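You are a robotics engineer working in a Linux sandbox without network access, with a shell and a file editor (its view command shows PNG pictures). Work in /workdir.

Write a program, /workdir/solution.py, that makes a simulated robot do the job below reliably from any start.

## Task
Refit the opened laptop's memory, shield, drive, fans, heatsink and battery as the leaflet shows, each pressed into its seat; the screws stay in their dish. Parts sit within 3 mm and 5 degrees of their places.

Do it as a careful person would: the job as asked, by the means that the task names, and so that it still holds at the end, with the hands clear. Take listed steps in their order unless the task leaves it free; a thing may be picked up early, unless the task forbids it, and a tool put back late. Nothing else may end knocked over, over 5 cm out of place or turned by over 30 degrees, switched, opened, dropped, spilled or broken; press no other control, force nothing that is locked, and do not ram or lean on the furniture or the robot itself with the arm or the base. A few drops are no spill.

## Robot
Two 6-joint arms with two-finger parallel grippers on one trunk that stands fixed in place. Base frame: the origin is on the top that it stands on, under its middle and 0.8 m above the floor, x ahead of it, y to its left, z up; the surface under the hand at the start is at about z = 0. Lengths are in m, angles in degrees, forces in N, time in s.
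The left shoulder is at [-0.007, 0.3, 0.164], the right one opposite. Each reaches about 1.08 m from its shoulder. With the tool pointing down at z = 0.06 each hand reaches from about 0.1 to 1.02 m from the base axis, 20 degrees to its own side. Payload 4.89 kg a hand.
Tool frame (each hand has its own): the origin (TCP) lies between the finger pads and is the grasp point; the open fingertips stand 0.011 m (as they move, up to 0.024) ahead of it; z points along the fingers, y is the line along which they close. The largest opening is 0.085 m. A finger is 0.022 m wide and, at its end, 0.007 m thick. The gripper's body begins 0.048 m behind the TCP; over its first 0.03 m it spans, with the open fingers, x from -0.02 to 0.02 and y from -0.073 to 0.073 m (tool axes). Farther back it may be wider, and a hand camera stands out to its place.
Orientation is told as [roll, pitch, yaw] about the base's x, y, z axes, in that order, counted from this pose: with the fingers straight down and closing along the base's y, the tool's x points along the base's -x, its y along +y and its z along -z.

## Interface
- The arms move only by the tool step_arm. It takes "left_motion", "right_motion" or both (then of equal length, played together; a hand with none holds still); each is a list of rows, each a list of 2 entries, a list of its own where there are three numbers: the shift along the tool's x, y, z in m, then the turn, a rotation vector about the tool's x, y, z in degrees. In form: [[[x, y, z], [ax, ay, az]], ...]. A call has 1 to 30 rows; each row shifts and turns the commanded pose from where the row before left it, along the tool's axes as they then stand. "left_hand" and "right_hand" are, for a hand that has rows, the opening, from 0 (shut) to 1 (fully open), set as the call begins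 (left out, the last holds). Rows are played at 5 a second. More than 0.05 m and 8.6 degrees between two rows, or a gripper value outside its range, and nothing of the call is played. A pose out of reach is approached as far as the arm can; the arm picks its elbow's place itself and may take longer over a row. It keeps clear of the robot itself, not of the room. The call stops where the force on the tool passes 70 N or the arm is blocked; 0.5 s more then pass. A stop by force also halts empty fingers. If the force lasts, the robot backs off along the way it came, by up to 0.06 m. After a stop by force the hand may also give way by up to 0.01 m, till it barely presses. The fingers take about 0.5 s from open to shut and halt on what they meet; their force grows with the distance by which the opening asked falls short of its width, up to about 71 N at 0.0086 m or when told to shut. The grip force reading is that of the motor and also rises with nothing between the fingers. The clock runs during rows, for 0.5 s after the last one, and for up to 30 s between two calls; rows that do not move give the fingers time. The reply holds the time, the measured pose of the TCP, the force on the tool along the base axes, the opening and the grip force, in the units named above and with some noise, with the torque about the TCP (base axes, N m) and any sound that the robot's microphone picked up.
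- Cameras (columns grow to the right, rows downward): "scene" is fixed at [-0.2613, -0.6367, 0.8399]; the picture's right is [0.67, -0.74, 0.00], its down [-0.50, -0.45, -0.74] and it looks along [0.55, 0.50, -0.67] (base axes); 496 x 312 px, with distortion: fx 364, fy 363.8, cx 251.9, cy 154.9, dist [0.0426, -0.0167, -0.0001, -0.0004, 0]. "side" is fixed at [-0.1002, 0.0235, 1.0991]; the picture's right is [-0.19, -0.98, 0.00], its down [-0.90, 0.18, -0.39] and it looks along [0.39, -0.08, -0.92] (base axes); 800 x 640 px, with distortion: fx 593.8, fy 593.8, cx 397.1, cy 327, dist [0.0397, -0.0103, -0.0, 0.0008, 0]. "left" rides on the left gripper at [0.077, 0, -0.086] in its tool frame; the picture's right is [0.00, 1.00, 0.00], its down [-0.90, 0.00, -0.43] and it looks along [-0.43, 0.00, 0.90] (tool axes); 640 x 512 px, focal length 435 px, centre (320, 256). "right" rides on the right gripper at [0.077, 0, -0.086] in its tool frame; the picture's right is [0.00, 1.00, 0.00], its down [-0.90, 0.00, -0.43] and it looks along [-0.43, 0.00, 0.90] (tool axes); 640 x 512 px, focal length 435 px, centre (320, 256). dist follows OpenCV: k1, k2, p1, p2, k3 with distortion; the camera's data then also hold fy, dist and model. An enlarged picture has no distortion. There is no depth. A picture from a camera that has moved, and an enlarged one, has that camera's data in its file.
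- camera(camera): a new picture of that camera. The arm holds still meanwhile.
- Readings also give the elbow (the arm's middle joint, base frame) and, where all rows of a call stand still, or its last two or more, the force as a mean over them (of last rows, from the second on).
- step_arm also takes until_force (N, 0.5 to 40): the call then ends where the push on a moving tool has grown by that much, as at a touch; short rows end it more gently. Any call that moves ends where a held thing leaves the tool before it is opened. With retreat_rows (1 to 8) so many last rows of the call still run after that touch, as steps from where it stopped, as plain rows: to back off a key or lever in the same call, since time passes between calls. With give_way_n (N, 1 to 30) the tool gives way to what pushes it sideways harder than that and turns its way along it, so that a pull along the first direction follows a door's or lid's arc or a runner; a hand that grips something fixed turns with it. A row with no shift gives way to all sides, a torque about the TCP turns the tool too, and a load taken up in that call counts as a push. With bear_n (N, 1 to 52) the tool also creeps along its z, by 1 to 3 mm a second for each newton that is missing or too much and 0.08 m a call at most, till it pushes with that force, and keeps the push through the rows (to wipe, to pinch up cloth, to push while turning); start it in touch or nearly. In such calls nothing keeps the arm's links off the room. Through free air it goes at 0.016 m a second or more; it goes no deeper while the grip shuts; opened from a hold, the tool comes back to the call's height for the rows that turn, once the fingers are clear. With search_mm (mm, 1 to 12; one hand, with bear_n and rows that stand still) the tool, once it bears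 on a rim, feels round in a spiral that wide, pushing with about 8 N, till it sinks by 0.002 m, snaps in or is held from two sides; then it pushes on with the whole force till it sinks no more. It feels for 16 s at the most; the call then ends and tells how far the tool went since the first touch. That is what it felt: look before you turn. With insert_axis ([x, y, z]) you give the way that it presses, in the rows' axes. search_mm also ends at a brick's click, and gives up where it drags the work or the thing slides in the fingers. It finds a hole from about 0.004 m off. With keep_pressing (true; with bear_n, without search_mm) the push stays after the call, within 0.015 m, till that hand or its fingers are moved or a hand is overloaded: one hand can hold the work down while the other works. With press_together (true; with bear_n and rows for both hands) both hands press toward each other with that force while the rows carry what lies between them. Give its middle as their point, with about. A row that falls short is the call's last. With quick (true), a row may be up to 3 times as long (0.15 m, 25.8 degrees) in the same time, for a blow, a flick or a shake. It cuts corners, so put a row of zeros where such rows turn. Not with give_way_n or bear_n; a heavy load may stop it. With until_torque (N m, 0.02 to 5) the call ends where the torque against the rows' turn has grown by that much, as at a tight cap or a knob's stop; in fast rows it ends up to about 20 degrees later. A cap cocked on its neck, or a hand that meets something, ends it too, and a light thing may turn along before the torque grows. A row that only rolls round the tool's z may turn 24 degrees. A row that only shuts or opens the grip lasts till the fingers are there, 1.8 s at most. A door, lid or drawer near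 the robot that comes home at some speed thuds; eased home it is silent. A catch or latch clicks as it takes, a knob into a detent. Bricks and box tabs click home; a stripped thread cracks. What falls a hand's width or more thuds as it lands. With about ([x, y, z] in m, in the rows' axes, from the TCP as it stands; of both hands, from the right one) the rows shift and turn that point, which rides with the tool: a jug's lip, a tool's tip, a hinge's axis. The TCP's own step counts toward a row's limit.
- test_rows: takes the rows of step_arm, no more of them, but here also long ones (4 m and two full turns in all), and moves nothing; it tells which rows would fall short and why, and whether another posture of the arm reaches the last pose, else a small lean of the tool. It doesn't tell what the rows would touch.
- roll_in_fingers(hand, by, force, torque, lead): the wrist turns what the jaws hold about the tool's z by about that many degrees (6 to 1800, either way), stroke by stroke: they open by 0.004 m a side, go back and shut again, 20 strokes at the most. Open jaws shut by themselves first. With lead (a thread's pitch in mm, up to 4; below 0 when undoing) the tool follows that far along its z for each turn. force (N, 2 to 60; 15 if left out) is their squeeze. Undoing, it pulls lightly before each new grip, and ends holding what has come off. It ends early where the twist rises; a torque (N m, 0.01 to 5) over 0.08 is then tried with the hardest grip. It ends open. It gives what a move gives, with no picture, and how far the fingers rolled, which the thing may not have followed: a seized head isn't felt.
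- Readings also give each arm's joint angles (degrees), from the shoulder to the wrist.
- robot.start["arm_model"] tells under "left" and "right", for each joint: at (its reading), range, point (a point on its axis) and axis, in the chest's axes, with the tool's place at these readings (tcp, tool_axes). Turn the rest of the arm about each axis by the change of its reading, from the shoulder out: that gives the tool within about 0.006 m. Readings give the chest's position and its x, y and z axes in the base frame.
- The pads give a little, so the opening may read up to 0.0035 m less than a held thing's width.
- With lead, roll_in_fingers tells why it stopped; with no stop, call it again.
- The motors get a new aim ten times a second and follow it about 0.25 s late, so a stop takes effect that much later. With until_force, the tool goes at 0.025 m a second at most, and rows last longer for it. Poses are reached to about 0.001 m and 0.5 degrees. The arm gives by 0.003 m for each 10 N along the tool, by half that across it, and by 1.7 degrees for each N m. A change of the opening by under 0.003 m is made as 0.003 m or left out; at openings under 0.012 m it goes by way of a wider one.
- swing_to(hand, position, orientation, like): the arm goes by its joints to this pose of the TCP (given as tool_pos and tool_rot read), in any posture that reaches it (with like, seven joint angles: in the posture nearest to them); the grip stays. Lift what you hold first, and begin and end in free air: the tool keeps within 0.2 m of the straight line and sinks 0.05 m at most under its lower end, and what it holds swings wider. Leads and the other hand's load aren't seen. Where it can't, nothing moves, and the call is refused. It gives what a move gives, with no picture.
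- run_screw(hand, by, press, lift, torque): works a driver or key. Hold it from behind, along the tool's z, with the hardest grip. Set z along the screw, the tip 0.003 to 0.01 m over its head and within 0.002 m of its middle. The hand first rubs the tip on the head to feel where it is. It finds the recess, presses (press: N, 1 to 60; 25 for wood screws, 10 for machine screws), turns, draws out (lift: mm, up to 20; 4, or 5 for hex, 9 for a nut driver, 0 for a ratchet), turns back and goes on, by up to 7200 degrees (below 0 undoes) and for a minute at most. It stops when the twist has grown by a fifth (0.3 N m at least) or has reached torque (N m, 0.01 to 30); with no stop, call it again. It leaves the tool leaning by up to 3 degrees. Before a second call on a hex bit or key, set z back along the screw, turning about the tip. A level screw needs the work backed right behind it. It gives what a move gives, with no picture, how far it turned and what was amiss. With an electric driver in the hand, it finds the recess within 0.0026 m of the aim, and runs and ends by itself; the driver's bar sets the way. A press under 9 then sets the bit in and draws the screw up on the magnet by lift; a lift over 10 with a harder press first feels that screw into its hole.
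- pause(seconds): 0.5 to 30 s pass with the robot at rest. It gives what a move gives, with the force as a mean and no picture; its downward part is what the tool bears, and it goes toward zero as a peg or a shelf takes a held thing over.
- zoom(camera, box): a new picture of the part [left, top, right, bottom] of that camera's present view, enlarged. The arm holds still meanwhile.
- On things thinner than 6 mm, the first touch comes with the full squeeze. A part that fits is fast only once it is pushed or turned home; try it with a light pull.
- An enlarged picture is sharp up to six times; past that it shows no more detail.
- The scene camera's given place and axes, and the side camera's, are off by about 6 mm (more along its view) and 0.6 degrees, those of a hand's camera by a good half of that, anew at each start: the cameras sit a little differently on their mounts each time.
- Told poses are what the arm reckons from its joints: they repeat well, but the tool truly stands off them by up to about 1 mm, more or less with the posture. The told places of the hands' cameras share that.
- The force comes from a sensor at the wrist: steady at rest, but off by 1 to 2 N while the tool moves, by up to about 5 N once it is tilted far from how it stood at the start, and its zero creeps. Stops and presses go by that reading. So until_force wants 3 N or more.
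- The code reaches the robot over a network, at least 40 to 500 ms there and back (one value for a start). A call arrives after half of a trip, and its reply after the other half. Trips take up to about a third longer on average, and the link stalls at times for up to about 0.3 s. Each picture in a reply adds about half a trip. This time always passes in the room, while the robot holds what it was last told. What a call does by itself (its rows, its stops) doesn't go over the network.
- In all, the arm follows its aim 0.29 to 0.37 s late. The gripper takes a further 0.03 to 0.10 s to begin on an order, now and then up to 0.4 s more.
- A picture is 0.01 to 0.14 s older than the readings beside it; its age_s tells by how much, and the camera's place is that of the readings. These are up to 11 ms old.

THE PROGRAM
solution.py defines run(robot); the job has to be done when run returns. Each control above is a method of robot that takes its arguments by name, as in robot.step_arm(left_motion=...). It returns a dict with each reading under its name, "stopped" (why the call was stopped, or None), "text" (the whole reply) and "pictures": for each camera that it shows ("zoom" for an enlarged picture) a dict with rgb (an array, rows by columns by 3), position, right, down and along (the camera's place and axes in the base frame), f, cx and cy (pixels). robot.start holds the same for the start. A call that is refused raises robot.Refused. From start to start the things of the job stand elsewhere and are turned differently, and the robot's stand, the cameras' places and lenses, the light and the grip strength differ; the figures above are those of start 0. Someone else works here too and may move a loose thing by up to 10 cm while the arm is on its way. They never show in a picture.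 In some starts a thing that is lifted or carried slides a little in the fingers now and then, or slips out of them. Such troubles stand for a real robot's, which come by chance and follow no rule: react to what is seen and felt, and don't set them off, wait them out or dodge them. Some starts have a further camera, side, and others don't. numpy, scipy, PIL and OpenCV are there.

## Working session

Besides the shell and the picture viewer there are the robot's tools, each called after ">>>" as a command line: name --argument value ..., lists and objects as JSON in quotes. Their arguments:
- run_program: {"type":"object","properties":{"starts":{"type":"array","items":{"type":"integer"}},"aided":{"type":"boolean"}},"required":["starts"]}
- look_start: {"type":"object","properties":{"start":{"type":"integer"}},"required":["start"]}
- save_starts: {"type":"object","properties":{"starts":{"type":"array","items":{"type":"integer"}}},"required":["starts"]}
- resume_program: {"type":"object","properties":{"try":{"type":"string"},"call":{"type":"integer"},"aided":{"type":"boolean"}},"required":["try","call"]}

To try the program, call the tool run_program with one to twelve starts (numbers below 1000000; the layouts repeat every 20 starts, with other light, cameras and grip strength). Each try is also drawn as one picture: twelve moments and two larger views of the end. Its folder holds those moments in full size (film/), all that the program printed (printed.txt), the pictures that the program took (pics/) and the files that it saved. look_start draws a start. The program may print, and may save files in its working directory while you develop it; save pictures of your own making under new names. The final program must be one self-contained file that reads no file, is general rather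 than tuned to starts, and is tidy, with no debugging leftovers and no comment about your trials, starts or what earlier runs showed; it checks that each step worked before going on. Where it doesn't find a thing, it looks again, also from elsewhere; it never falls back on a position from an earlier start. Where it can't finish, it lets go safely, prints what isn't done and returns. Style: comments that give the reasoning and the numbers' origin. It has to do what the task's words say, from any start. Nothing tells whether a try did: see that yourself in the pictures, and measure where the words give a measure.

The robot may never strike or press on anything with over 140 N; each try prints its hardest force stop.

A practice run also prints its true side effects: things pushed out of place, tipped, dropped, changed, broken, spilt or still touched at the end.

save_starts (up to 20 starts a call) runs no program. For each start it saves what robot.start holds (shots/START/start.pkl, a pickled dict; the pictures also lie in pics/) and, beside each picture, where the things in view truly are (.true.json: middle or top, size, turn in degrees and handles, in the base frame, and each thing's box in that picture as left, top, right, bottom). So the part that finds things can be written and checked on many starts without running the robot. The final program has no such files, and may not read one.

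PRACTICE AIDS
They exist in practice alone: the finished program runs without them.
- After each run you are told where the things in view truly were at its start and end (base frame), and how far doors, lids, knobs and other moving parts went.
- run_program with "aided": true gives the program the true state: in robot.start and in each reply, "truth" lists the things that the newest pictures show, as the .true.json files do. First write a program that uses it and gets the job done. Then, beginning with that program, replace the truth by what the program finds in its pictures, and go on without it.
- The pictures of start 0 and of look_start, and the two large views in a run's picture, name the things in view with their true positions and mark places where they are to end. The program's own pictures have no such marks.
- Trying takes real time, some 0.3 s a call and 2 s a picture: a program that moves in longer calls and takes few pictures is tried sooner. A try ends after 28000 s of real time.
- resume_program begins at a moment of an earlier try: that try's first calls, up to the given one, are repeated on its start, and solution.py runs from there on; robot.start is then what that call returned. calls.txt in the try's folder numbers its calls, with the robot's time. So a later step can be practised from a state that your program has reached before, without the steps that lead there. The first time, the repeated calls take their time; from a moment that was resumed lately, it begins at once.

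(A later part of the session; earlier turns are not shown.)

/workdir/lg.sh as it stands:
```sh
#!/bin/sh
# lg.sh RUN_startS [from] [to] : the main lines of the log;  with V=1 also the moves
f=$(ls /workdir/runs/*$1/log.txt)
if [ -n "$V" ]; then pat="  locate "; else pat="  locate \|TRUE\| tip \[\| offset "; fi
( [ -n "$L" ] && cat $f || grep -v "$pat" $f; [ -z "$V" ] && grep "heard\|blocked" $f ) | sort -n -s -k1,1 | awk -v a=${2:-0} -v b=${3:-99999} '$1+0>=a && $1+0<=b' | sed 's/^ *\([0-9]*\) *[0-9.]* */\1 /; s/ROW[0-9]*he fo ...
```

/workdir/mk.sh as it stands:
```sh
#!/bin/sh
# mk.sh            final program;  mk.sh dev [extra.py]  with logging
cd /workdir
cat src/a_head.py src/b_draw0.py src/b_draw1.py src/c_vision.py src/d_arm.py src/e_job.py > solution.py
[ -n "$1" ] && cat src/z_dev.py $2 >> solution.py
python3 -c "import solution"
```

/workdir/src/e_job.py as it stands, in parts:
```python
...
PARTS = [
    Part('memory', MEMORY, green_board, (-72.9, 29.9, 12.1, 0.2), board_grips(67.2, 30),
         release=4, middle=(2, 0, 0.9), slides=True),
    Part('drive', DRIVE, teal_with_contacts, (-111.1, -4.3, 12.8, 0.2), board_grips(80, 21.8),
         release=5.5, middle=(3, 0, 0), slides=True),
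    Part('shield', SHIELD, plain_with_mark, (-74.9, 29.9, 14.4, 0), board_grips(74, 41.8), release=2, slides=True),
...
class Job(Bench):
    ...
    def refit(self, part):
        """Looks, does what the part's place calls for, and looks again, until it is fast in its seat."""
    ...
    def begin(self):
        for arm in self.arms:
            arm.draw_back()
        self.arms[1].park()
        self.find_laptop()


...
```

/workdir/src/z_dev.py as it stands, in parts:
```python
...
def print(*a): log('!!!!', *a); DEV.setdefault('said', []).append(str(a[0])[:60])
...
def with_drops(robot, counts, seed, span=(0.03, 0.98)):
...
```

```bash
cd /workdir; V=1 ./lg.sh $(ls runs | tail -1) | head -120
```

```text
93 INSPECT drive left (2.94 214.13 -11.05 | 0.47 0.07 57.22)
93 TRUE teal ssd [0.19, -0.089, 0.001] -33.0 0 [0.0, 0.002]
93 >> pick drive grip 0 at (-108.91 209.84 1.75 | 0.47 0.07 57.42)
97 left dn tip [190.48 -89.07 17.15] [0.2, -0.1, 57.6] F [-0.8, 0.0, 1.6] w 0.0852 0.0 ['touch']
97 !!!! drive: the fingers find no room beside the drive
98 left {'left_hand': 1.0} tip [190.46 -89.06 17.25] [0.3, -0.1, 57.6] F [0.2, -0.7, 1.0] w 0.0852 1.1 
104 INSPECT drive left (2.85 214.20 -10.75 | 0.53 0.06 57.21)
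104 TRUE teal ssd [0.19, -0.089, 0.001] -33.0 0 [0.0, 0.002]
104 >> pick drive grip 1 at (-108.99 209.91 2.05 | 0.53 0.06 57.41)
108 left dn tip [193.22 -90.51 9.91] [-0.1, -15.5, -32.3] F [-0.5, -0.2, 0.4] w 0.0288 0.0 
110 left dn tip [193.07 -90.47 3.15] [0.0, -15.9, -32.4] F [-0.5, -0.2, 0.5] w 0.0288 0.0 ['touch']
111 left {'left_hand': 0.224} tip [192.99 -90.6 3.25] [0.1, -15.9, -32.4] F [-0.8, -0.7, 1.5] w 0.0221 12.5 
114 >> place drive
117 offset drive (0.05 1.24 37.41 | 0.27 -0.04 -0.21) held (-4.24 0.51 -23.91 | 12.90 12.95 88.95) True
118 left dn tip [ 187.75 -306.47 32.08] [0.0, -16.1, -89.6] F [0.6, -0.5, 1.4] w 0.0221 12.7 
120 offset drive (-0.35 0.01 16.86 | 0.53 0.04 -0.24) held (-3.76 0.63 -24.09 | 13.12 13.20 88.95) True
121 left dn tip [ 187.45 -307.17 24.78] [0.0, -16.1, -89.6] F [0.1, -0.5, 1.1] w 0.0221 12.5 
123 offset drive (-0.39 -0.05 10.78 | 0.02 0.22 -0.38) held (-3.70 0.64 -23.98 | 13.06 13.26 88.88) True
124 left dn tip [ 187.96 -307.48 19.94] [-0.2, -16.6, -89.6] F [0.2, -0.5, 1.0] w 0.0221 12.4 
125 left {'left_hand': 0.295} tip [ 188.01 -307.44 20.07] [-0.1, -16.6, -89.6] F [0.1, -0.6, 1.0] w 0.0248 0.0 
132 INSPECT drive left (0.05 -0.13 1.33 | -0.51 -1.38 -0.06)
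132 TRUE teal ssd [0.188, -0.304, 0.013] -90.0 0 [0.012, 0.015]
136 left dn tip [ 191.52 -303.46 19.63] [0.1, 0.2, 0.4] F [-0.3, -0.3, 0.6] w 0.0 55.4 
140 left dn tip [ 191.82 -302.66 13.53] [0.1, 0.2, 0.4] F [-0.6, -0.3, 0.4] w 0.0 59.2 ['heard: snap', 'touch']
141 PRESSED drive 0 proud 0.81 loose 0 left 0.2 t:13.49['snap'] 
146 INSPECT drive left (0.26 -0.23 0.70 | -0.21 -0.39 -0.16)
146 TRUE teal ssd [0.189, -0.304, 0.012] -90.0 0 [0.011, 0.013]
146 ==== SEATED drive (0.26 -0.23 0.70 | -0.21 -0.39 -0.16)
```

```bash
cd /workdir && cat > drops.py <<'EOF'

def dev_run(robot):
    with_drops(robot, {p.name: 1 for p in PARTS}, 1)
    job = Job(robot); job.begin()
    for part in PARTS:
        try: job.refit(part)
        except Trouble as t: print(t); job.hushed = len(job.link.sounds)
EOF
./mk.sh dev drops.py
```

```text
(no output)
```

>>> run_program --starts '[0,1,2,3,4,5,6,7,12,14,18,9]' --aided true

```text
start 0: the program ran to its end; ended at 2168 s after 1077 calls; force stops 0; side effects: none; picture: runs/089_start0/film.png
truly, at the start (base frame, m): memory module middle [0.235, 0.12, 0.016], turned -90.0 degrees; memory shield middle [0.17, 0.12, 0.013], turned -90.0 degrees; teal ssd middle [0.203, 0.025, 0.016], turned 0.0 degrees; brown cooling fan middle [0.191, 0.317, 0.018], turned -90.0 degrees; black cooling fan middle [0.195, 0.227, 0.018], turned -90.0 degrees; heatsink middle [0.342, 0.181, 0.016], turned -90.0 degrees; laptop battery middle [0.474, -0.43, 0.005], turned -90.0 degrees; bit magnetiser middle [0.435, -0.021, 0.01], turned -90.0 degrees; laptop leaflet middle [0.584, -0.058, 0.133], turned -90.0 degrees; laptop parts rest middle [0.265, 0.175, 0.008], turned -90.0 degrees; red screwdriver middle [0.33, -0.062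, 0.007], turned 98.0 degrees; drive tester middle [0.59, -0.66, 0.012], turned -90.0 degrees; test button middle [0.584, -0.693, 0.026], slid to -0.0 (shut 0.0, open 0.002); red antenna lead middle [0.362, -0.503, 0.045], turned to 150.0 degrees (shut 0.0, open 150.0); drive tester plug middle [0.728, -0.8, 0.15], turned -90.0 degrees; right fan wheel middle [0.203, 0.22, 0.018], turned to -0.0 degrees (shut 0.0, open 360.0)
truly, at the end (base frame, m): memory module middle [0.227, -0.269, 0.012], turned -90.0 degrees; memory shield middle [0.224, -0.269, 0.012], turned -90.0 degrees; teal ssd middle [0.189, -0.303, 0.012], turned -90.0 degrees; brown cooling fan middle [0.271, -0.183, 0.011], turned -90.0 degrees; black cooling fan middle [0.274, -0.408, 0.011], turned -90.0 degrees; heatsink middle [0.262, -0.3, 0.012], turned -90.0 degrees; laptop battery middle [0.359, -0.302, 0.013], turned -90.0 degrees; keyboard ribbon cable middle [0.338, -0.314, 0.009], turned to 0.0 degrees (shut 0.0, open 50.0); touchpad ribbon cable middle [0.337, -0.276, 0.009], turned to -0.0 degrees (shut 0.0, open 50.0); keyboard connector latch middle [0.314, -0.314, 0.012], turned to -0.0 degrees (shut 0.0, open 90.0); touchpad connector latch middle [0.314, -0.276, 0.012], turned to -0.0 degrees (shut 0.0, open 90.0); backlight ribbon cable middle [0.326, -0.339, 0.01], turned to -0.0 degrees (shut 0.0, open 50.0); backlight connector latch middle [0.315, -0.339, 0.012], turned to -0.0 degrees (shut 0.0, open 90.0); sensor ribbon cable middle [0.327, -0.35, 0.01], turned to -0.0 degrees (shut 0.0, open 50.0); sensor connector latch middle [0.315, -0.35, 0.012], turned to -0.0 degrees (shut 0.0, open 90.0); laptop lid middle [0.299, -0.3, 0.003], turned to -0.0 degrees (shut 0.0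, open 135.0)
truly, parts that move: test button slides from 0 (shut) to 2 (open) mm: -0 at the start, -0 to -0 on the way, -0 at the end; red antenna lead turns from 0 (shut) to 150 (open) degrees: 150 at the start, 150 to 150 on the way, 150 at the end; right fan wheel turns from 0 (shut) to 360 (open) degrees: -0 at the start, -0.2 to -0 on the way, 0 at the end; left fan wheel turns from 0 (shut) to 360 (open) degrees: 0 at the start, -0.1 to 0.2 on the way, 0.1 at the end; usb board ribbon cable turns from 0 (shut) to 50 (open) degrees: -0 at the start, -0 to -0 on the way, -0 at the end; white antenna lead turns from 0 (shut) to 150 (open) degrees: 0 at the start, 0 to 0 on the way, 0 at the end; keyboard connector latch turns from 0 (shut) to 90 (open) degrees: -0 at the start, -0 to -0 on the way, -0 at the end; keyboard ribbon cable turns from 0 (shut) to 50 (open) degrees: -0 at the start, -0 to -0 on the way, 0 at the end
real 4341 s; 13 troubles; ssssspssspspsps 7 seated

start 1: the program ran to its end; ended at 1800 s after 938 calls; force stops 0; side effects: none; picture: runs/089_start1/film.png
truly, at the start (base frame, m): memory module middle [0.235, 0.12, 0.016], turned -90.0 degrees; memory shield middle [0.17, 0.12, 0.013], turned -90.0 degrees; teal ssd middle [0.203, 0.025, 0.016], turned 0.0 degrees; brown cooling fan middle [0.191, 0.317, 0.018], turned -90.0 degrees; black cooling fan middle [0.195, 0.227, 0.018], turned -90.0 degrees; heatsink middle [0.342, 0.181, 0.016], turned -90.0 degrees; laptop battery middle [0.474, -0.43, 0.005], turned -90.0 degrees; laptop leaflet middle [0.581, -0.005, 0.133], turned -91.0 degrees; bit magnetiser middle [0.435, -0.021, 0.01], turned -90.0 degrees; red screwdriver middle [0.33, -0.062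, 0.007], turned 98.0 degrees; laptop parts rest middle [0.265, 0.175, 0.008], turned -90.0 degrees; touchpad ribbon cable middle [0.338, -0.276, 0.009], turned to -0.0 degrees (shut 0.0, open 50.0); touchpad connector latch middle [0.314, -0.276, 0.012], turned to -0.0 degrees (shut 0.0, open 90.0); keyboard ribbon cable middle [0.338, -0.314, 0.009], turned to -0.0 degrees (shut 0.0, open 50.0); keyboard connector latch middle [0.314, -0.314, 0.012], turned to -0.0 degrees (shut 0.0, open 90.0); audio board ribbon cable middle [0.325, -0.217, 0.01], turned to -0.0 degrees (shut 0.0, open 50.0)
truly, at the end (base frame, m): memory module middle [0.226, -0.269, 0.012], turned -90.0 degrees; memory shield middle [0.224, -0.269, 0.012], turned -90.0 degrees; teal ssd middle [0.188, -0.303, 0.012], turned -90.0 degrees; brown cooling fan middle [0.271, -0.183, 0.011], turned -91.0 degrees; black cooling fan middle [0.274, -0.408, 0.011], turned -90.0 degrees; heatsink middle [0.262, -0.3, 0.012], turned -90.0 degrees; laptop battery middle [0.355, -0.395, 0.039], turned -93.0 degrees; syringe plunger middle [0.243, -0.77, 0.006], slid to 0.0 (shut 0.0, open 0.03); thermal paste syringe middle [0.187, -0.77, 0.005], turned -90.0 degrees; foam swab middle [0.19, -0.833, 0.002], turned -93.0 degrees; foam swab middle [0.176, -0.812, 0.002], turned -86.0 degrees; foam swab middle [0.185, -0.849, 0.002], turned -88.0 degrees; syringe cap middle [0.152, -0.77, 0.004], turned -90.0 degrees; black ssd middle [0.33, -0.73, 0.001], turned -82.0 degrees; foam swab middle [0.264, -0.907, 0.002], turned -12.0 degrees; foam swab middle [0.166, -0.887, 0.002], turned -104.0 degrees
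truly, parts that move: touchpad ribbon cable turns from 0 (shut) to 50 (open) degrees: -0 at the start, -0 to -0 on the way, 0 at the end; touchpad connector latch turns from 0 (shut) to 90 (open) degrees: -0 at the start, -0 to -0 on the way, -0 at the end; keyboard ribbon cable turns from 0 (shut) to 50 (open) degrees: -0 at the start, -0 to -0 on the way, -0 at the end; keyboard connector latch turns from 0 (shut) to 90 (open) degrees: -0 at the start, -0 to -0 on the way, -0 at the end; audio board ribbon cable turns from 0 (shut) to 50 (open) degrees: -0 at the start, -0 to -0 on the way, -0 at the end; right fan wheel turns from 0 (shut) to 360 (open) degrees: -0 at the start, -0.4 to -0 on the way, -0.1 at the end; backlight connector latch turns from 0 (shut) to 90 (open) degrees: -0 at the start, -0 to -0 on the way, -0 at the end; sensor connector latch turns from 0 (shut) to 90 (open) degrees: -0 at the start, -0 to -0 on the way, -0 at the end
real 3583 s; 15 troubles; ssssspspss 6 seated

start 2: the program did not end by itself; ended at 1021 s after 512 calls; force stops 0; side effects: none; picture: runs/089_start2/film.png
truly, at the start (base frame, m): memory module middle [0.228, 0.734, 0.016], turned -91.0 degrees; memory shield middle [0.163, 0.734, 0.013], turned -91.0 degrees; teal ssd middle [0.196, 0.639, 0.016], turned -1.0 degrees; brown cooling fan middle [0.186, 0.931, 0.018], turned -91.0 degrees; black cooling fan middle [0.189, 0.841, 0.018], turned -91.0 degrees; heatsink middle [0.336, 0.793, 0.016], turned -91.0 degrees; laptop battery middle [0.474, 0.17, 0.005], turned -90.0 degrees; red antenna lead middle [0.363, 0.097, 0.045], turned to 150.0 degrees (shut 0.0, open 150.0); laptop parts rest middle [0.259, 0.788, 0.008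], turned -91.0 degrees; left fan wheel middle [0.198, 0.934, 0.018], turned to 0.0 degrees (shut 0.0, open 360.0); right fan wheel middle [0.197, 0.834, 0.018], turned to -0.0 degrees (shut 0.0, open 360.0); nylon spudger middle [0.38, -0.035, 0.003], turned 87.0 degrees; tweezers leg middle [0.313, 0.057, 0.004], turned to -0.0 degrees (shut 0.0, open 3.0); steel tweezers middle [0.323, 0.063, 0.005], turned -90.0 degrees; blue memory module middle [0.385, -0.13, 0.001], turned -95.0 degrees; black ssd middle [0.33, -0.13, 0.001], turned -82.0 degrees
truly, at the end (base frame, m): memory module middle [0.242, 0.606, 0.01], turned -84.0 degrees; memory shield middle [0.164, 0.734, 0.013], turned -91.0 degrees; teal ssd middle [0.206, 0.641, 0.016], turned 11.0 degrees; brown cooling fan middle [0.187, 0.931, 0.018], turned -91.0 degrees; black cooling fan middle [0.19, 0.841, 0.018], turned -91.0 degrees; heatsink middle [0.336, 0.793, 0.016], turned -91.0 degrees; laptop battery middle [0.474, 0.17, 0.005], turned -90.0 degrees; white antenna lead middle [0.271, 0.496, 0.005], turned to 0.0 degrees (shut 0.0, open 150.0); red screwdriver middle [0.33, 0.538, 0.007], turned 98.0 degrees; laptop power button middle [0.202, 0.48, 0.012], slid to -0.0 (shut 0.0, open 0.001); bit magnetiser middle [0.435, 0.579, 0.01], turned -90.0 degrees; laptop parts rest middle [0.259, 0.788, 0.008], turned -91.0 degrees; audio board ribbon cable middle [0.325, 0.383, 0.01], turned to -0.0 degrees (shut 0.0, open 50.0); right fan wheel middle [0.198, 0.834, 0.018], turned to 0.0 degrees (shut 0.0, open 360.0); touchpad ribbon cable middle [0.338, 0.324, 0.009], turned to -0.0 degrees (shut 0.0, open 50.0); laptop leaflet middle [0.584, 0.562, 0.133], turned -91.0 degrees
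truly, parts that move: red antenna lead turns from 0 (shut) to 150 (open) degrees: 150 at the start, 150 to 150 on the way, 150 at the end; left fan wheel turns from 0 (shut) to 360 (open) degrees: 0 at the start, 0 to 0 on the way, -0 at the end; right fan wheel turns from 0 (shut) to 360 (open) degrees: -0 at the start, -0 to -0 on the way, 0 at the end; tweezers leg turns from 0 (shut) to 3 (open) degrees: -0 at the start, -0 to -0 on the way, -0 at the end; usb board connector latch turns from 0 (shut) to 90 (open) degrees: -0 at the start, -0 to -0 on the way, -0 at the end; spray pump head slides from 0 (shut) to 6 (open) mm: -0 at the start, -0 to -0 on the way, -0 at the end; syringe plunger slides from 0 (shut) to 30 (open) mm: 0 at the start, 0 to 0 on the way, 0 at the end; usb board ribbon cable turns from 0 (shut) to 50 (open) degrees: -0 at the start, -0 to -0 on the way, -0 at the end

start 3: the program ran to its end; ended at 2445 s after 1100 calls; force stops 0; side effects: none; picture: runs/089_start3/film.png
truly, at the start (base frame, m): memory module middle [0.228, 0.127, 0.016], turned -91.0 degrees; memory shield middle [0.163, 0.129, 0.013], turned -91.0 degrees; teal ssd middle [0.194, 0.033, 0.016], turned -1.0 degrees; brown cooling fan middle [0.189, 0.325, 0.018], turned -91.0 degrees; black cooling fan middle [0.19, 0.235, 0.018], turned -91.0 degrees; heatsink middle [0.337, 0.186, 0.016], turned -91.0 degrees; laptop battery middle [0.474, -0.43, 0.005], turned -90.0 degrees; bit magnetiser middle [0.435, -0.021, 0.01], turned -90.0 degrees; touchpad ribbon cable middle [0.338, -0.276, 0.009], turned to -0.0 degrees (shut 0.0, open 50.0); laptop parts rest middle [0.259, 0.182, 0.008], turned -91.0 degrees; touchpad connector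 latch middle [0.314, -0.276, 0.012], turned to -0.0 degrees (shut 0.0, open 90.0); keyboard ribbon cable middle [0.338, -0.314, 0.009], turned to -0.0 degrees (shut 0.0, open 50.0); audio board ribbon cable middle [0.325, -0.217, 0.01], turned to -0.0 degrees (shut 0.0, open 50.0); keyboard connector latch middle [0.314, -0.314, 0.012], turned to -0.0 degrees (shut 0.0, open 90.0); audio board connector latch middle [0.314, -0.218, 0.012], turned to -0.0 degrees (shut 0.0, open 90.0); red screwdriver middle [0.33, -0.062, 0.007], turned 98.0 degrees
truly, at the end (base frame, m): memory module middle [0.212, -0.046, 0.001], turned -89.0 degrees; memory shield middle [0.224, -0.269, 0.012], turned -90.0 degrees; teal ssd middle [0.188, -0.304, 0.012], turned -90.0 degrees; brown cooling fan middle [0.271, -0.183, 0.011], turned -89.0 degrees; black cooling fan middle [0.274, -0.408, 0.011], turned -90.0 degrees; heatsink middle [0.261, -0.3, 0.012], turned -89.0 degrees; laptop battery middle [0.359, -0.302, 0.013], turned -90.0 degrees; keyboard ribbon cable middle [0.338, -0.314, 0.009], turned to -0.0 degrees (shut 0.0, open 50.0); touchpad ribbon cable middle [0.337, -0.276, 0.009], turned to -0.0 degrees (shut 0.0, open 50.0); keyboard connector latch middle [0.314, -0.314, 0.012], turned to -0.0 degrees (shut 0.0, open 90.0); backlight ribbon cable middle [0.326, -0.339, 0.01], turned to -0.0 degrees (shut 0.0, open 50.0); touchpad connector latch middle [0.314, -0.276, 0.012], turned to -0.0 degrees (shut 0.0, open 90.0); backlight connector latch middle [0.315, -0.339, 0.012], turned to -0.0 degrees (shut 0.0, open 90.0); sensor ribbon cable middle [0.327, -0.35, 0.01], turned to -0.0 degrees (shut 0.0, open 50.0); sensor connector latch middle [0.315, -0.35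, 0.012], turned to -0.0 degrees (shut 0.0, open 90.0); laptop lid middle [0.299, -0.3, 0.003], turned to -0.0 degrees (shut 0.0, open 135.0)
truly, parts that move: touchpad ribbon cable turns from 0 (shut) to 50 (open) degrees: -0 at the start, -0 to -0 on the way, -0 at the end; touchpad connector latch turns from 0 (shut) to 90 (open) degrees: -0 at the start, -0 to -0 on the way, -0 at the end; keyboard ribbon cable turns from 0 (shut) to 50 (open) degrees: -0 at the start, -0 to -0 on the way, -0 at the end; audio board ribbon cable turns from 0 (shut) to 50 (open) degrees: -0 at the start, -0 to -0 on the way, -0 at the end; keyboard connector latch turns from 0 (shut) to 90 (open) degrees: -0 at the start, -0 to -0 on the way, -0 at the end; audio board connector latch turns from 0 (shut) to 90 (open) degrees: -0 at the start, -0 to -0 on the way, -0 at the end; right fan wheel turns from 0 (shut) to 360 (open) degrees: -0 at the start, -0.8 to 6.1 on the way, 6.1 at the end; backlight ribbon cable turns from 0 (shut) to 50 (open) degrees: -0 at the start, -0 to -0 on the way, -0 at the end
real 4168 s; 37 troubles; sssspspsspss 6 seated

start 4: the program ran to its end; ended at 1267 s after 708 calls; force stops 0; side effects: none; picture: runs/089_start4/film.png
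truly, at the start (base frame, m): memory module middle [0.235, 0.12, 0.016], turned -90.0 degrees; memory shield middle [0.17, 0.12, 0.013], turned -90.0 degrees; teal ssd middle [0.203, 0.025, 0.016], turned 0.0 degrees; brown cooling fan middle [0.191, 0.317, 0.018], turned -90.0 degrees; black cooling fan middle [0.195, 0.227, 0.018], turned -90.0 degrees; heatsink middle [0.342, 0.181, 0.016], turned -90.0 degrees; laptop battery middle [0.474, -0.43, 0.005], turned -90.0 degrees; keyboard ribbon cable middle [0.338, -0.314, 0.009], turned to -0.0 degrees (shut 0.0, open 50.0); sensor ribbon cable middle [0.327, -0.35, 0.01], turned to -0.0 degrees (shut 0.0, open 50.0); backlight ribbon cable middle [0.326, -0.339, 0.01], turned to -0.0 degrees (shut 0.0, open 50.0); usb board ribbon cable middle [0.331, -0.38, 0.009], turned to -0.0 degrees (shut 0.0, open 50.0); red antenna lead middle [0.362, -0.503, 0.045], turned to 150.0 degrees (shut 0.0, open 150.0); touchpad ribbon cable middle [0.338, -0.276, 0.009], turned to -0.0 degrees (shut 0.0, open 50.0); keyboard connector latch middle [0.314, -0.314, 0.012], turned to -0.0 degrees (shut 0.0, open 90.0); laptop lid middle [0.299, -0.3, 0.003], turned to -0.0 degrees (shut 0.0, open 135.0); opened laptop middle [0.298, -0.3, 0.012], turned -90.0 degrees
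truly, at the end (base frame, m): memory module middle [0.228, -0.269, 0.012], turned -91.0 degrees; memory shield middle [0.225, -0.269, 0.012], turned -90.0 degrees; teal ssd middle [0.19, -0.303, 0.012], turned -90.0 degrees; brown cooling fan middle [0.272, -0.182, 0.011], turned -90.0 degrees; black cooling fan middle [0.275, -0.408, 0.011], turned -90.0 degrees; heatsink middle [0.263, -0.3, 0.012], turned -90.0 degrees; laptop battery middle [0.36, -0.302, 0.013], turned -90.0 degrees; keyboard ribbon cable middle [0.339, -0.314, 0.009], turned to 0.0 degrees (shut 0.0, open 50.0); touchpad ribbon cable middle [0.339, -0.277, 0.009], turned to 0.0 degrees (shut 0.0, open 50.0); keyboard connector latch middle [0.315, -0.314, 0.012], turned to -0.0 degrees (shut 0.0, open 90.0); touchpad connector latch middle [0.315, -0.276, 0.012], turned to -0.0 degrees (shut 0.0, open 90.0); backlight ribbon cable middle [0.327, -0.339, 0.01], turned to -0.0 degrees (shut 0.0, open 50.0); backlight connector latch middle [0.316, -0.339, 0.012], turned to -0.0 degrees (shut 0.0, open 90.0); sensor ribbon cable middle [0.328, -0.35, 0.01], turned to -0.0 degrees (shut 0.0, open 50.0); sensor connector latch middle [0.316, -0.35, 0.012], turned to -0.0 degrees (shut 0.0, open 90.0); laptop lid middle [0.3, -0.3, 0.003], turned to -0.0 degrees (shut 0.0, open 135.0)
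truly, parts that move: keyboard ribbon cable turns from 0 (shut) to 50 (open) degrees: -0 at the start, -0 to -0 on the way, 0 at the end; sensor ribbon cable turns from 0 (shut) to 50 (open) degrees: -0 at the start, -0 to -0 on the way, -0 at the end; backlight ribbon cable turns from 0 (shut) to 50 (open) degrees: -0 at the start, -0 to -0 on the way, -0 at the end; usb board ribbon cable turns from 0 (shut) to 50 (open) degrees: -0 at the start, -0 to -0 on the way, -0 at the end; red antenna lead turns from 0 (shut) to 150 (open) degrees: 150 at the start, 149.5 to 150 on the way, 149.5 at the end; touchpad ribbon cable turns from 0 (shut) to 50 (open) degrees: -0 at the start, -0 to -0 on the way, 0 at the end; keyboard connector latch turns from 0 (shut) to 90 (open) degrees: -0 at the start, -0 to -0 on the way, -0 at the end; laptop lid turns from 0 (shut) to 135 (open) degrees: -0 at the start, -0 to -0 on the way, -0 at the end
real 2976 s; 11 troubles; ssssspspsss 7 seated

start 5: the program ran to its end; ended at 2355 s after 1128 calls; force stops 0; side effects: none; picture: runs/089_start5/film.png
truly, at the start (base frame, m): memory module middle [0.235, 0.12, 0.016], turned -90.0 degrees; memory shield middle [0.17, 0.12, 0.013], turned -90.0 degrees; teal ssd middle [0.203, 0.025, 0.016], turned 0.0 degrees; brown cooling fan middle [0.191, 0.317, 0.018], turned -90.0 degrees; black cooling fan middle [0.195, 0.227, 0.018], turned -90.0 degrees; heatsink middle [0.342, 0.181, 0.016], turned -90.0 degrees; laptop battery middle [0.474, -0.43, 0.005], turned -90.0 degrees; bit magnetiser middle [0.435, -0.021, 0.01], turned -90.0 degrees; laptop leaflet middle [0.581, -0.044, 0.133], turned -89.0 degrees; red screwdriver middle [0.33, -0.062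, 0.007], turned 98.0 degrees; drive tester middle [0.59, -0.66, 0.012], turned -90.0 degrees; red antenna lead middle [0.362, -0.503, 0.045], turned to 150.0 degrees (shut 0.0, open 150.0); test button middle [0.584, -0.693, 0.026], slid to -0.0 (shut 0.0, open 0.002); laptop parts rest middle [0.265, 0.175, 0.008], turned -90.0 degrees; white antenna lead middle [0.271, -0.104, 0.005], turned to 0.0 degrees (shut 0.0, open 150.0); nylon spudger middle [0.38, -0.635, 0.003], turned 87.0 degrees
truly, at the end (base frame, m): memory module middle [0.226, -0.269, 0.012], turned -90.0 degrees; memory shield middle [0.224, -0.269, 0.012], turned -90.0 degrees; teal ssd middle [0.188, -0.303, 0.013], turned -90.0 degrees; brown cooling fan middle [0.271, -0.183, 0.011], turned -89.0 degrees; black cooling fan middle [0.274, -0.408, 0.011], turned -90.0 degrees; heatsink middle [0.262, -0.3, 0.012], turned -90.0 degrees; laptop battery middle [0.358, -0.414, 0.041], turned -91.0 degrees; syringe plunger middle [0.243, -0.77, 0.006], slid to 0.0 (shut 0.0, open 0.03); thermal paste syringe middle [0.187, -0.77, 0.005], turned -90.0 degrees; foam swab middle [0.19, -0.833, 0.002], turned -93.0 degrees; foam swab middle [0.176, -0.812, 0.002], turned -86.0 degrees; foam swab middle [0.185, -0.849, 0.002], turned -88.0 degrees; syringe cap middle [0.152, -0.77, 0.004], turned -90.0 degrees; black ssd middle [0.33, -0.73, 0.001], turned -82.0 degrees; foam swab middle [0.264, -0.907, 0.002], turned -12.0 degrees; foam swab middle [0.166, -0.887, 0.002], turned -104.0 degrees
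truly, parts that move: red antenna lead turns from 0 (shut) to 150 (open) degrees: 150 at the start, 150 to 150 on the way, 150 at the end; test button slides from 0 (shut) to 2 (open) mm: -0 at the start, -0 to -0 on the way, -0 at the end; white antenna lead turns from 0 (shut) to 150 (open) degrees: 0 at the start, 0 to 0 on the way, 0 at the end; right fan wheel turns from 0 (shut) to 360 (open) degrees: -0 at the start, -1.9 to 0.2 on the way, -1.9 at the end; tweezers leg turns from 0 (shut) to 3 (open) degrees: -0 at the start, -0 to -0 on the way, -0 at the end; left fan wheel turns from 0 (shut) to 360 (open) degrees: 0 at the start, 0 to 1.1 on the way, 1.1 at the end; audio board ribbon cable turns from 0 (shut) to 50 (open) degrees: -0 at the start, -0 to -0 on the way, -0 at the end; touchpad ribbon cable turns from 0 (shut) to 50 (open) degrees: -0 at the start, -0 to -0 on the way, -0 at the end
real 4163 s; 30 troubles; ssssss 6 seated

start 6: the program did not end by itself; ended at 1337 s after 713 calls; force stops 0; side effects: heatsink is still touched; picture: runs/089_start6/film.png
truly, at the start (base frame, m): memory module middle [0.235, 0.12, 0.016], turned -90.0 degrees; memory shield middle [0.17, 0.12, 0.013], turned -90.0 degrees; teal ssd middle [0.203, 0.025, 0.016], turned 0.0 degrees; brown cooling fan middle [0.191, 0.317, 0.018], turned -90.0 degrees; black cooling fan middle [0.195, 0.227, 0.018], turned -90.0 degrees; heatsink middle [0.342, 0.181, 0.016], turned -90.0 degrees; laptop battery middle [0.548, -0.434, 0.003], turned 95.0 degrees; red antenna lead middle [0.362, -0.503, 0.045], turned to 150.0 degrees (shut 0.0, open 150.0); keyboard ribbon cable middle [0.338, -0.314, 0.009], turned to -0.0 degrees (shut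 0.0, open 50.0); sensor ribbon cable middle [0.327, -0.35, 0.01], turned to -0.0 degrees (shut 0.0, open 50.0); usb board ribbon cable middle [0.331, -0.38, 0.009], turned to -0.0 degrees (shut 0.0, open 50.0); backlight ribbon cable middle [0.326, -0.339, 0.01], turned to -0.0 degrees (shut 0.0, open 50.0); keyboard connector latch middle [0.314, -0.314, 0.012], turned to -0.0 degrees (shut 0.0, open 90.0); touchpad ribbon cable middle [0.338, -0.276, 0.009], turned to -0.0 degrees (shut 0.0, open 50.0); bit magnetiser middle [0.435, -0.021, 0.01], turned -90.0 degrees; laptop lid middle [0.299, -0.3, 0.003], turned to -0.0 degrees (shut 0.0, open 135.0)
truly, at the end (base frame, m): memory module middle [0.227, -0.269, 0.012], turned -90.0 degrees; memory shield middle [0.224, -0.269, 0.012], turned -90.0 degrees; teal ssd middle [0.189, -0.303, 0.012], turned -90.0 degrees; brown cooling fan middle [0.271, -0.183, 0.011], turned -89.0 degrees; black cooling fan middle [0.274, -0.408, 0.011], turned -90.0 degrees; heatsink middle [0.262, 0.027, 0.05], turned -89.0 degrees; laptop battery middle [0.548, -0.434, 0.003], turned 95.0 degrees; laptop power button middle [0.202, -0.12, 0.012], slid to -0.0 (shut 0.0, open 0.001); white antenna lead middle [0.271, -0.104, 0.005], turned to 0.0 degrees (shut 0.0, open 150.0); left fan wheel middle [0.283, -0.18, 0.011], turned to -6.7 degrees (shut 0.0, open 360.0); red screwdriver middle [0.33, -0.062, 0.007], turned 98.0 degrees; bit magnetiser middle [0.435, -0.021, 0.01], turned -90.0 degrees; laptop parts rest middle [0.265, 0.175, 0.008], turned -90.0 degrees; touchpad ribbon cable middle [0.338, -0.276, 0.009], turned to 0.0 degrees (shut 0.0, open 50.0); opened laptop middle [0.298, -0.3, 0.012], turned -90.0 degrees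; laptop lid middle [0.299, -0.3, 0.003], turned to -0.0 degrees (shut 0.0, open 135.0)
truly, parts that move: red antenna lead turns from 0 (shut) to 150 (open) degrees: 150 at the start, 150 to 150 on the way, 150 at the end; keyboard ribbon cable turns from 0 (shut) to 50 (open) degrees: -0 at the start, -0 to -0 on the way, 0 at the end; sensor ribbon cable turns from 0 (shut) to 50 (open) degrees: -0 at the start, -0 to -0 on the way, -0 at the end; usb board ribbon cable turns from 0 (shut) to 50 (open) degrees: -0 at the start, -0 to -0 on the way, 0 at the end; backlight ribbon cable turns from 0 (shut) to 50 (open) degrees: -0 at the start, -0 to -0 on the way, -0 at the end; keyboard connector latch turns from 0 (shut) to 90 (open) degrees: -0 at the start, -0 to -0 on the way, -0 at the end; touchpad ribbon cable turns from 0 (shut) to 50 (open) degrees: -0 at the start, -0 to -0 on the way, 0 at the end; laptop lid turns from 0 (shut) to 135 (open) degrees: -0 at the start, -0 to -0 on the way, -0 at the end

start 7: the program ran to its end; ended at 3762 s after 1988 calls; force stops 0; side effects: none; picture: runs/089_start7/film.png
truly, at the start (base frame, m): memory module middle [0.235, 0.12, 0.016], turned -90.0 degrees; memory shield middle [0.17, 0.12, 0.013], turned -90.0 degrees; teal ssd middle [0.203, 0.025, 0.016], turned 0.0 degrees; brown cooling fan middle [0.191, 0.317, 0.018], turned -90.0 degrees; black cooling fan middle [0.195, 0.227, 0.018], turned -90.0 degrees; heatsink middle [0.342, 0.181, 0.016], turned -90.0 degrees; laptop battery middle [0.474, -0.43, 0.005], turned -90.0 degrees; laptop leaflet middle [0.585, -0.047, 0.133], turned -89.0 degrees; bit magnetiser middle [0.435, -0.021, 0.01], turned -90.0 degrees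; red screwdriver middle [0.33, -0.062, 0.007], turned 98.0 degrees; drive tester middle [0.59, -0.66, 0.012], turned -90.0 degrees; laptop parts rest middle [0.265, 0.175, 0.008], turned -90.0 degrees; white antenna lead middle [0.271, -0.104, 0.005], turned to 0.0 degrees (shut 0.0, open 150.0); test button middle [0.584, -0.693, 0.026], slid to -0.0 (shut 0.0, open 0.002); drive tester plug middle [0.728, -0.8, 0.15], turned -90.0 degrees; right fan wheel middle [0.203, 0.22, 0.018], turned to -0.0 degrees (shut 0.0, open 360.0)
truly, at the end (base frame, m): memory module middle [0.226, -0.269, 0.012], turned -90.0 degrees; memory shield middle [0.224, -0.269, 0.012], turned -90.0 degrees; teal ssd middle [0.188, -0.303, 0.012], turned -90.0 degrees; brown cooling fan middle [0.271, -0.182, 0.011], turned -91.0 degrees; black cooling fan middle [0.274, -0.408, 0.011], turned -90.0 degrees; heatsink middle [0.261, -0.3, 0.012], turned -90.0 degrees; laptop battery middle [0.359, -0.302, 0.013], turned -90.0 degrees; keyboard ribbon cable middle [0.338, -0.314, 0.009], turned to 0.0 degrees (shut 0.0, open 50.0); touchpad ribbon cable middle [0.337, -0.276, 0.009], turned to 0.0 degrees (shut 0.0, open 50.0); keyboard connector latch middle [0.314, -0.314, 0.012], turned to -0.0 degrees (shut 0.0, open 90.0); backlight ribbon cable middle [0.326, -0.339, 0.01], turned to -0.0 degrees (shut 0.0, open 50.0); touchpad connector latch middle [0.314, -0.276, 0.012], turned to -0.0 degrees (shut 0.0, open 90.0); backlight connector latch middle [0.315, -0.339, 0.012], turned to -0.0 degrees (shut 0.0, open 90.0); sensor ribbon cable middle [0.326, -0.35, 0.01], turned to -0.0 degrees (shut 0.0, open 50.0); sensor connector latch middle [0.315, -0.35, 0.012], turned to -0.0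 degrees (shut 0.0, open 90.0); laptop lid middle [0.299, -0.3, 0.003], turned to -0.0 degrees (shut 0.0, open 135.0)
truly, parts that move: white antenna lead turns from 0 (shut) to 150 (open) degrees: 0 at the start, 0 to 0 on the way, 0 at the end; test button slides from 0 (shut) to 2 (open) mm: -0 at the start, -0 to -0 on the way, -0 at the end; right fan wheel turns from 0 (shut) to 360 (open) degrees: -0 at the start, -0.3 to 0.3 on the way, 0.3 at the end; left fan wheel turns from 0 (shut) to 360 (open) degrees: 0 at the start, -0.1 to 0.6 on the way, 0.5 at the end; audio board connector latch turns from 0 (shut) to 90 (open) degrees: -0 at the start, -0 to -0 on the way, -0 at the end; audio board ribbon cable turns from 0 (shut) to 50 (open) degrees: -0 at the start, -0 to -0 on the way, -0 at the end; keyboard connector latch turns from 0 (shut) to 90 (open) degrees: -0 at the start, -0 to -0 on the way, -0 at the end; keyboard ribbon cable turns from 0 (shut) to 50 (open) degrees: -0 at the start, -0 to -0 on the way, 0 at the end
real 6937 s; 17 troubles; ssssspspspspspspspspspsppsssppsss 7 seated

start 12: the program did not end by itself; ended at 1544 s after 811 calls; force stops 0; side effects: battery is still touched; picture: runs/089_start12/film.png
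truly, at the start (base frame, m): memory module middle [0.281, 0.48, 0.016], turned -89.0 degrees; memory shield middle [0.216, 0.479, 0.013], turned -89.0 degrees; teal ssd middle [0.251, 0.385, 0.016], turned 1.0 degrees; brown cooling fan middle [0.233, 0.677, 0.018], turned -89.0 degrees; black cooling fan middle [0.239, 0.586, 0.018], turned -89.0 degrees; heatsink middle [0.387, 0.543, 0.016], turned -89.0 degrees; laptop battery middle [0.524, -0.08, 0.005], turned -90.0 degrees; keyboard connector latch middle [0.365, 0.036, 0.012], turned to -0.0 degrees (shut 0.0, open 90.0); touchpad connector latch middle [0.364, 0.074, 0.012], turned to -0.0 degrees (shut 0.0, open 90.0); keyboard ribbon cable middle [0.388, 0.036, 0.009], turned to -0.0 degrees (shut 0.0, open 50.0); touchpad ribbon cable middle [0.388, 0.073, 0.009], turned to -0.0 degrees (shut 0.0, open 50.0); backlight ribbon cable middle [0.376, 0.011, 0.01], turned to -0.0 degrees (shut 0.0, open 50.0); sensor ribbon cable middle [0.377, 0.0, 0.01], turned to -0.0 degrees (shut 0.0, open 50.0); opened laptop middle [0.348, 0.05, 0.012], turned -90.0 degrees; usb board connector latch middle [0.364, -0.029, 0.012], turned to -0.0 degrees (shut 0.0, open 90.0); laptop lid middle [0.349, 0.05, 0.003], turned to -0.0 degrees (shut 0.0, open 135.0)
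truly, at the end (base frame, m): memory module middle [0.277, 0.081, 0.012], turned -91.0 degrees; memory shield middle [0.274, 0.081, 0.012], turned -90.0 degrees; teal ssd middle [0.239, 0.046, 0.012], turned -90.0 degrees; brown cooling fan middle [0.321, 0.168, 0.011], turned -90.0 degrees; black cooling fan middle [0.324, -0.058, 0.011], turned -90.0 degrees; heatsink middle [0.312, 0.05, 0.012], turned -90.0 degrees; laptop battery middle [0.41, 0.05, 0.033], turned -90.0 degrees; keyboard ribbon cable middle [0.388, 0.036, 0.009], turned to -0.0 degrees (shut 0.0, open 50.0); touchpad ribbon cable middle [0.388, 0.073, 0.009], turned to -0.0 degrees (shut 0.0, open 50.0); keyboard connector latch middle [0.365, 0.036, 0.012], turned to -0.0 degrees (shut 0.0, open 90.0); backlight ribbon cable middle [0.376, 0.011, 0.01], turned to -0.0 degrees (shut 0.0, open 50.0); touchpad connector latch middle [0.364, 0.074, 0.012], turned to -0.0 degrees (shut 0.0, open 90.0); laptop lid middle [0.349, 0.05, 0.003], turned to -0.0 degrees (shut 0.0, open 135.0); opened laptop middle [0.348, 0.05, 0.012], turned -90.0 degrees; usb board ribbon cable middle [0.381, -0.03, 0.009], turned to 0.0 degrees (shut 0.0, open 50.0); audio board ribbon cable middle [0.375, 0.133, 0.01], turned to -0.0 degrees (shut 0.0, open 50.0)
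truly, parts that move: keyboard connector latch turns from 0 (shut) to 90 (open) degrees: -0 at the start, -0 to -0 on the way, -0 at the end; touchpad connector latch turns from 0 (shut) to 90 (open) degrees: -0 at the start, -0 to -0 on the way, -0 at the end; keyboard ribbon cable turns from 0 (shut) to 50 (open) degrees: -0 at the start, -0 to -0 on the way, -0 at the end; touchpad ribbon cable turns from 0 (shut) to 50 (open) degrees: -0 at the start, -0 to -0 on the way, -0 at the end; backlight ribbon cable turns from 0 (shut) to 50 (open) degrees: -0 at the start, -0 to -0 on the way, -0 at the end; sensor ribbon cable turns from 0 (shut) to 50 (open) degrees: -0 at the start, -0 to -0 on the way, -0 at the end; usb board connector latch turns from 0 (shut) to 90 (open) degrees: -0 at the start, -0 to -0 on the way, -0 at the end; laptop lid turns from 0 (shut) to 135 (open) degrees: -0 at the start, -0 to -0 on the way, -0 at the end

start 14: the program ran to its end; ended at 2018 s after 969 calls; force stops 0; side effects: none; picture: runs/089_start14/film.png
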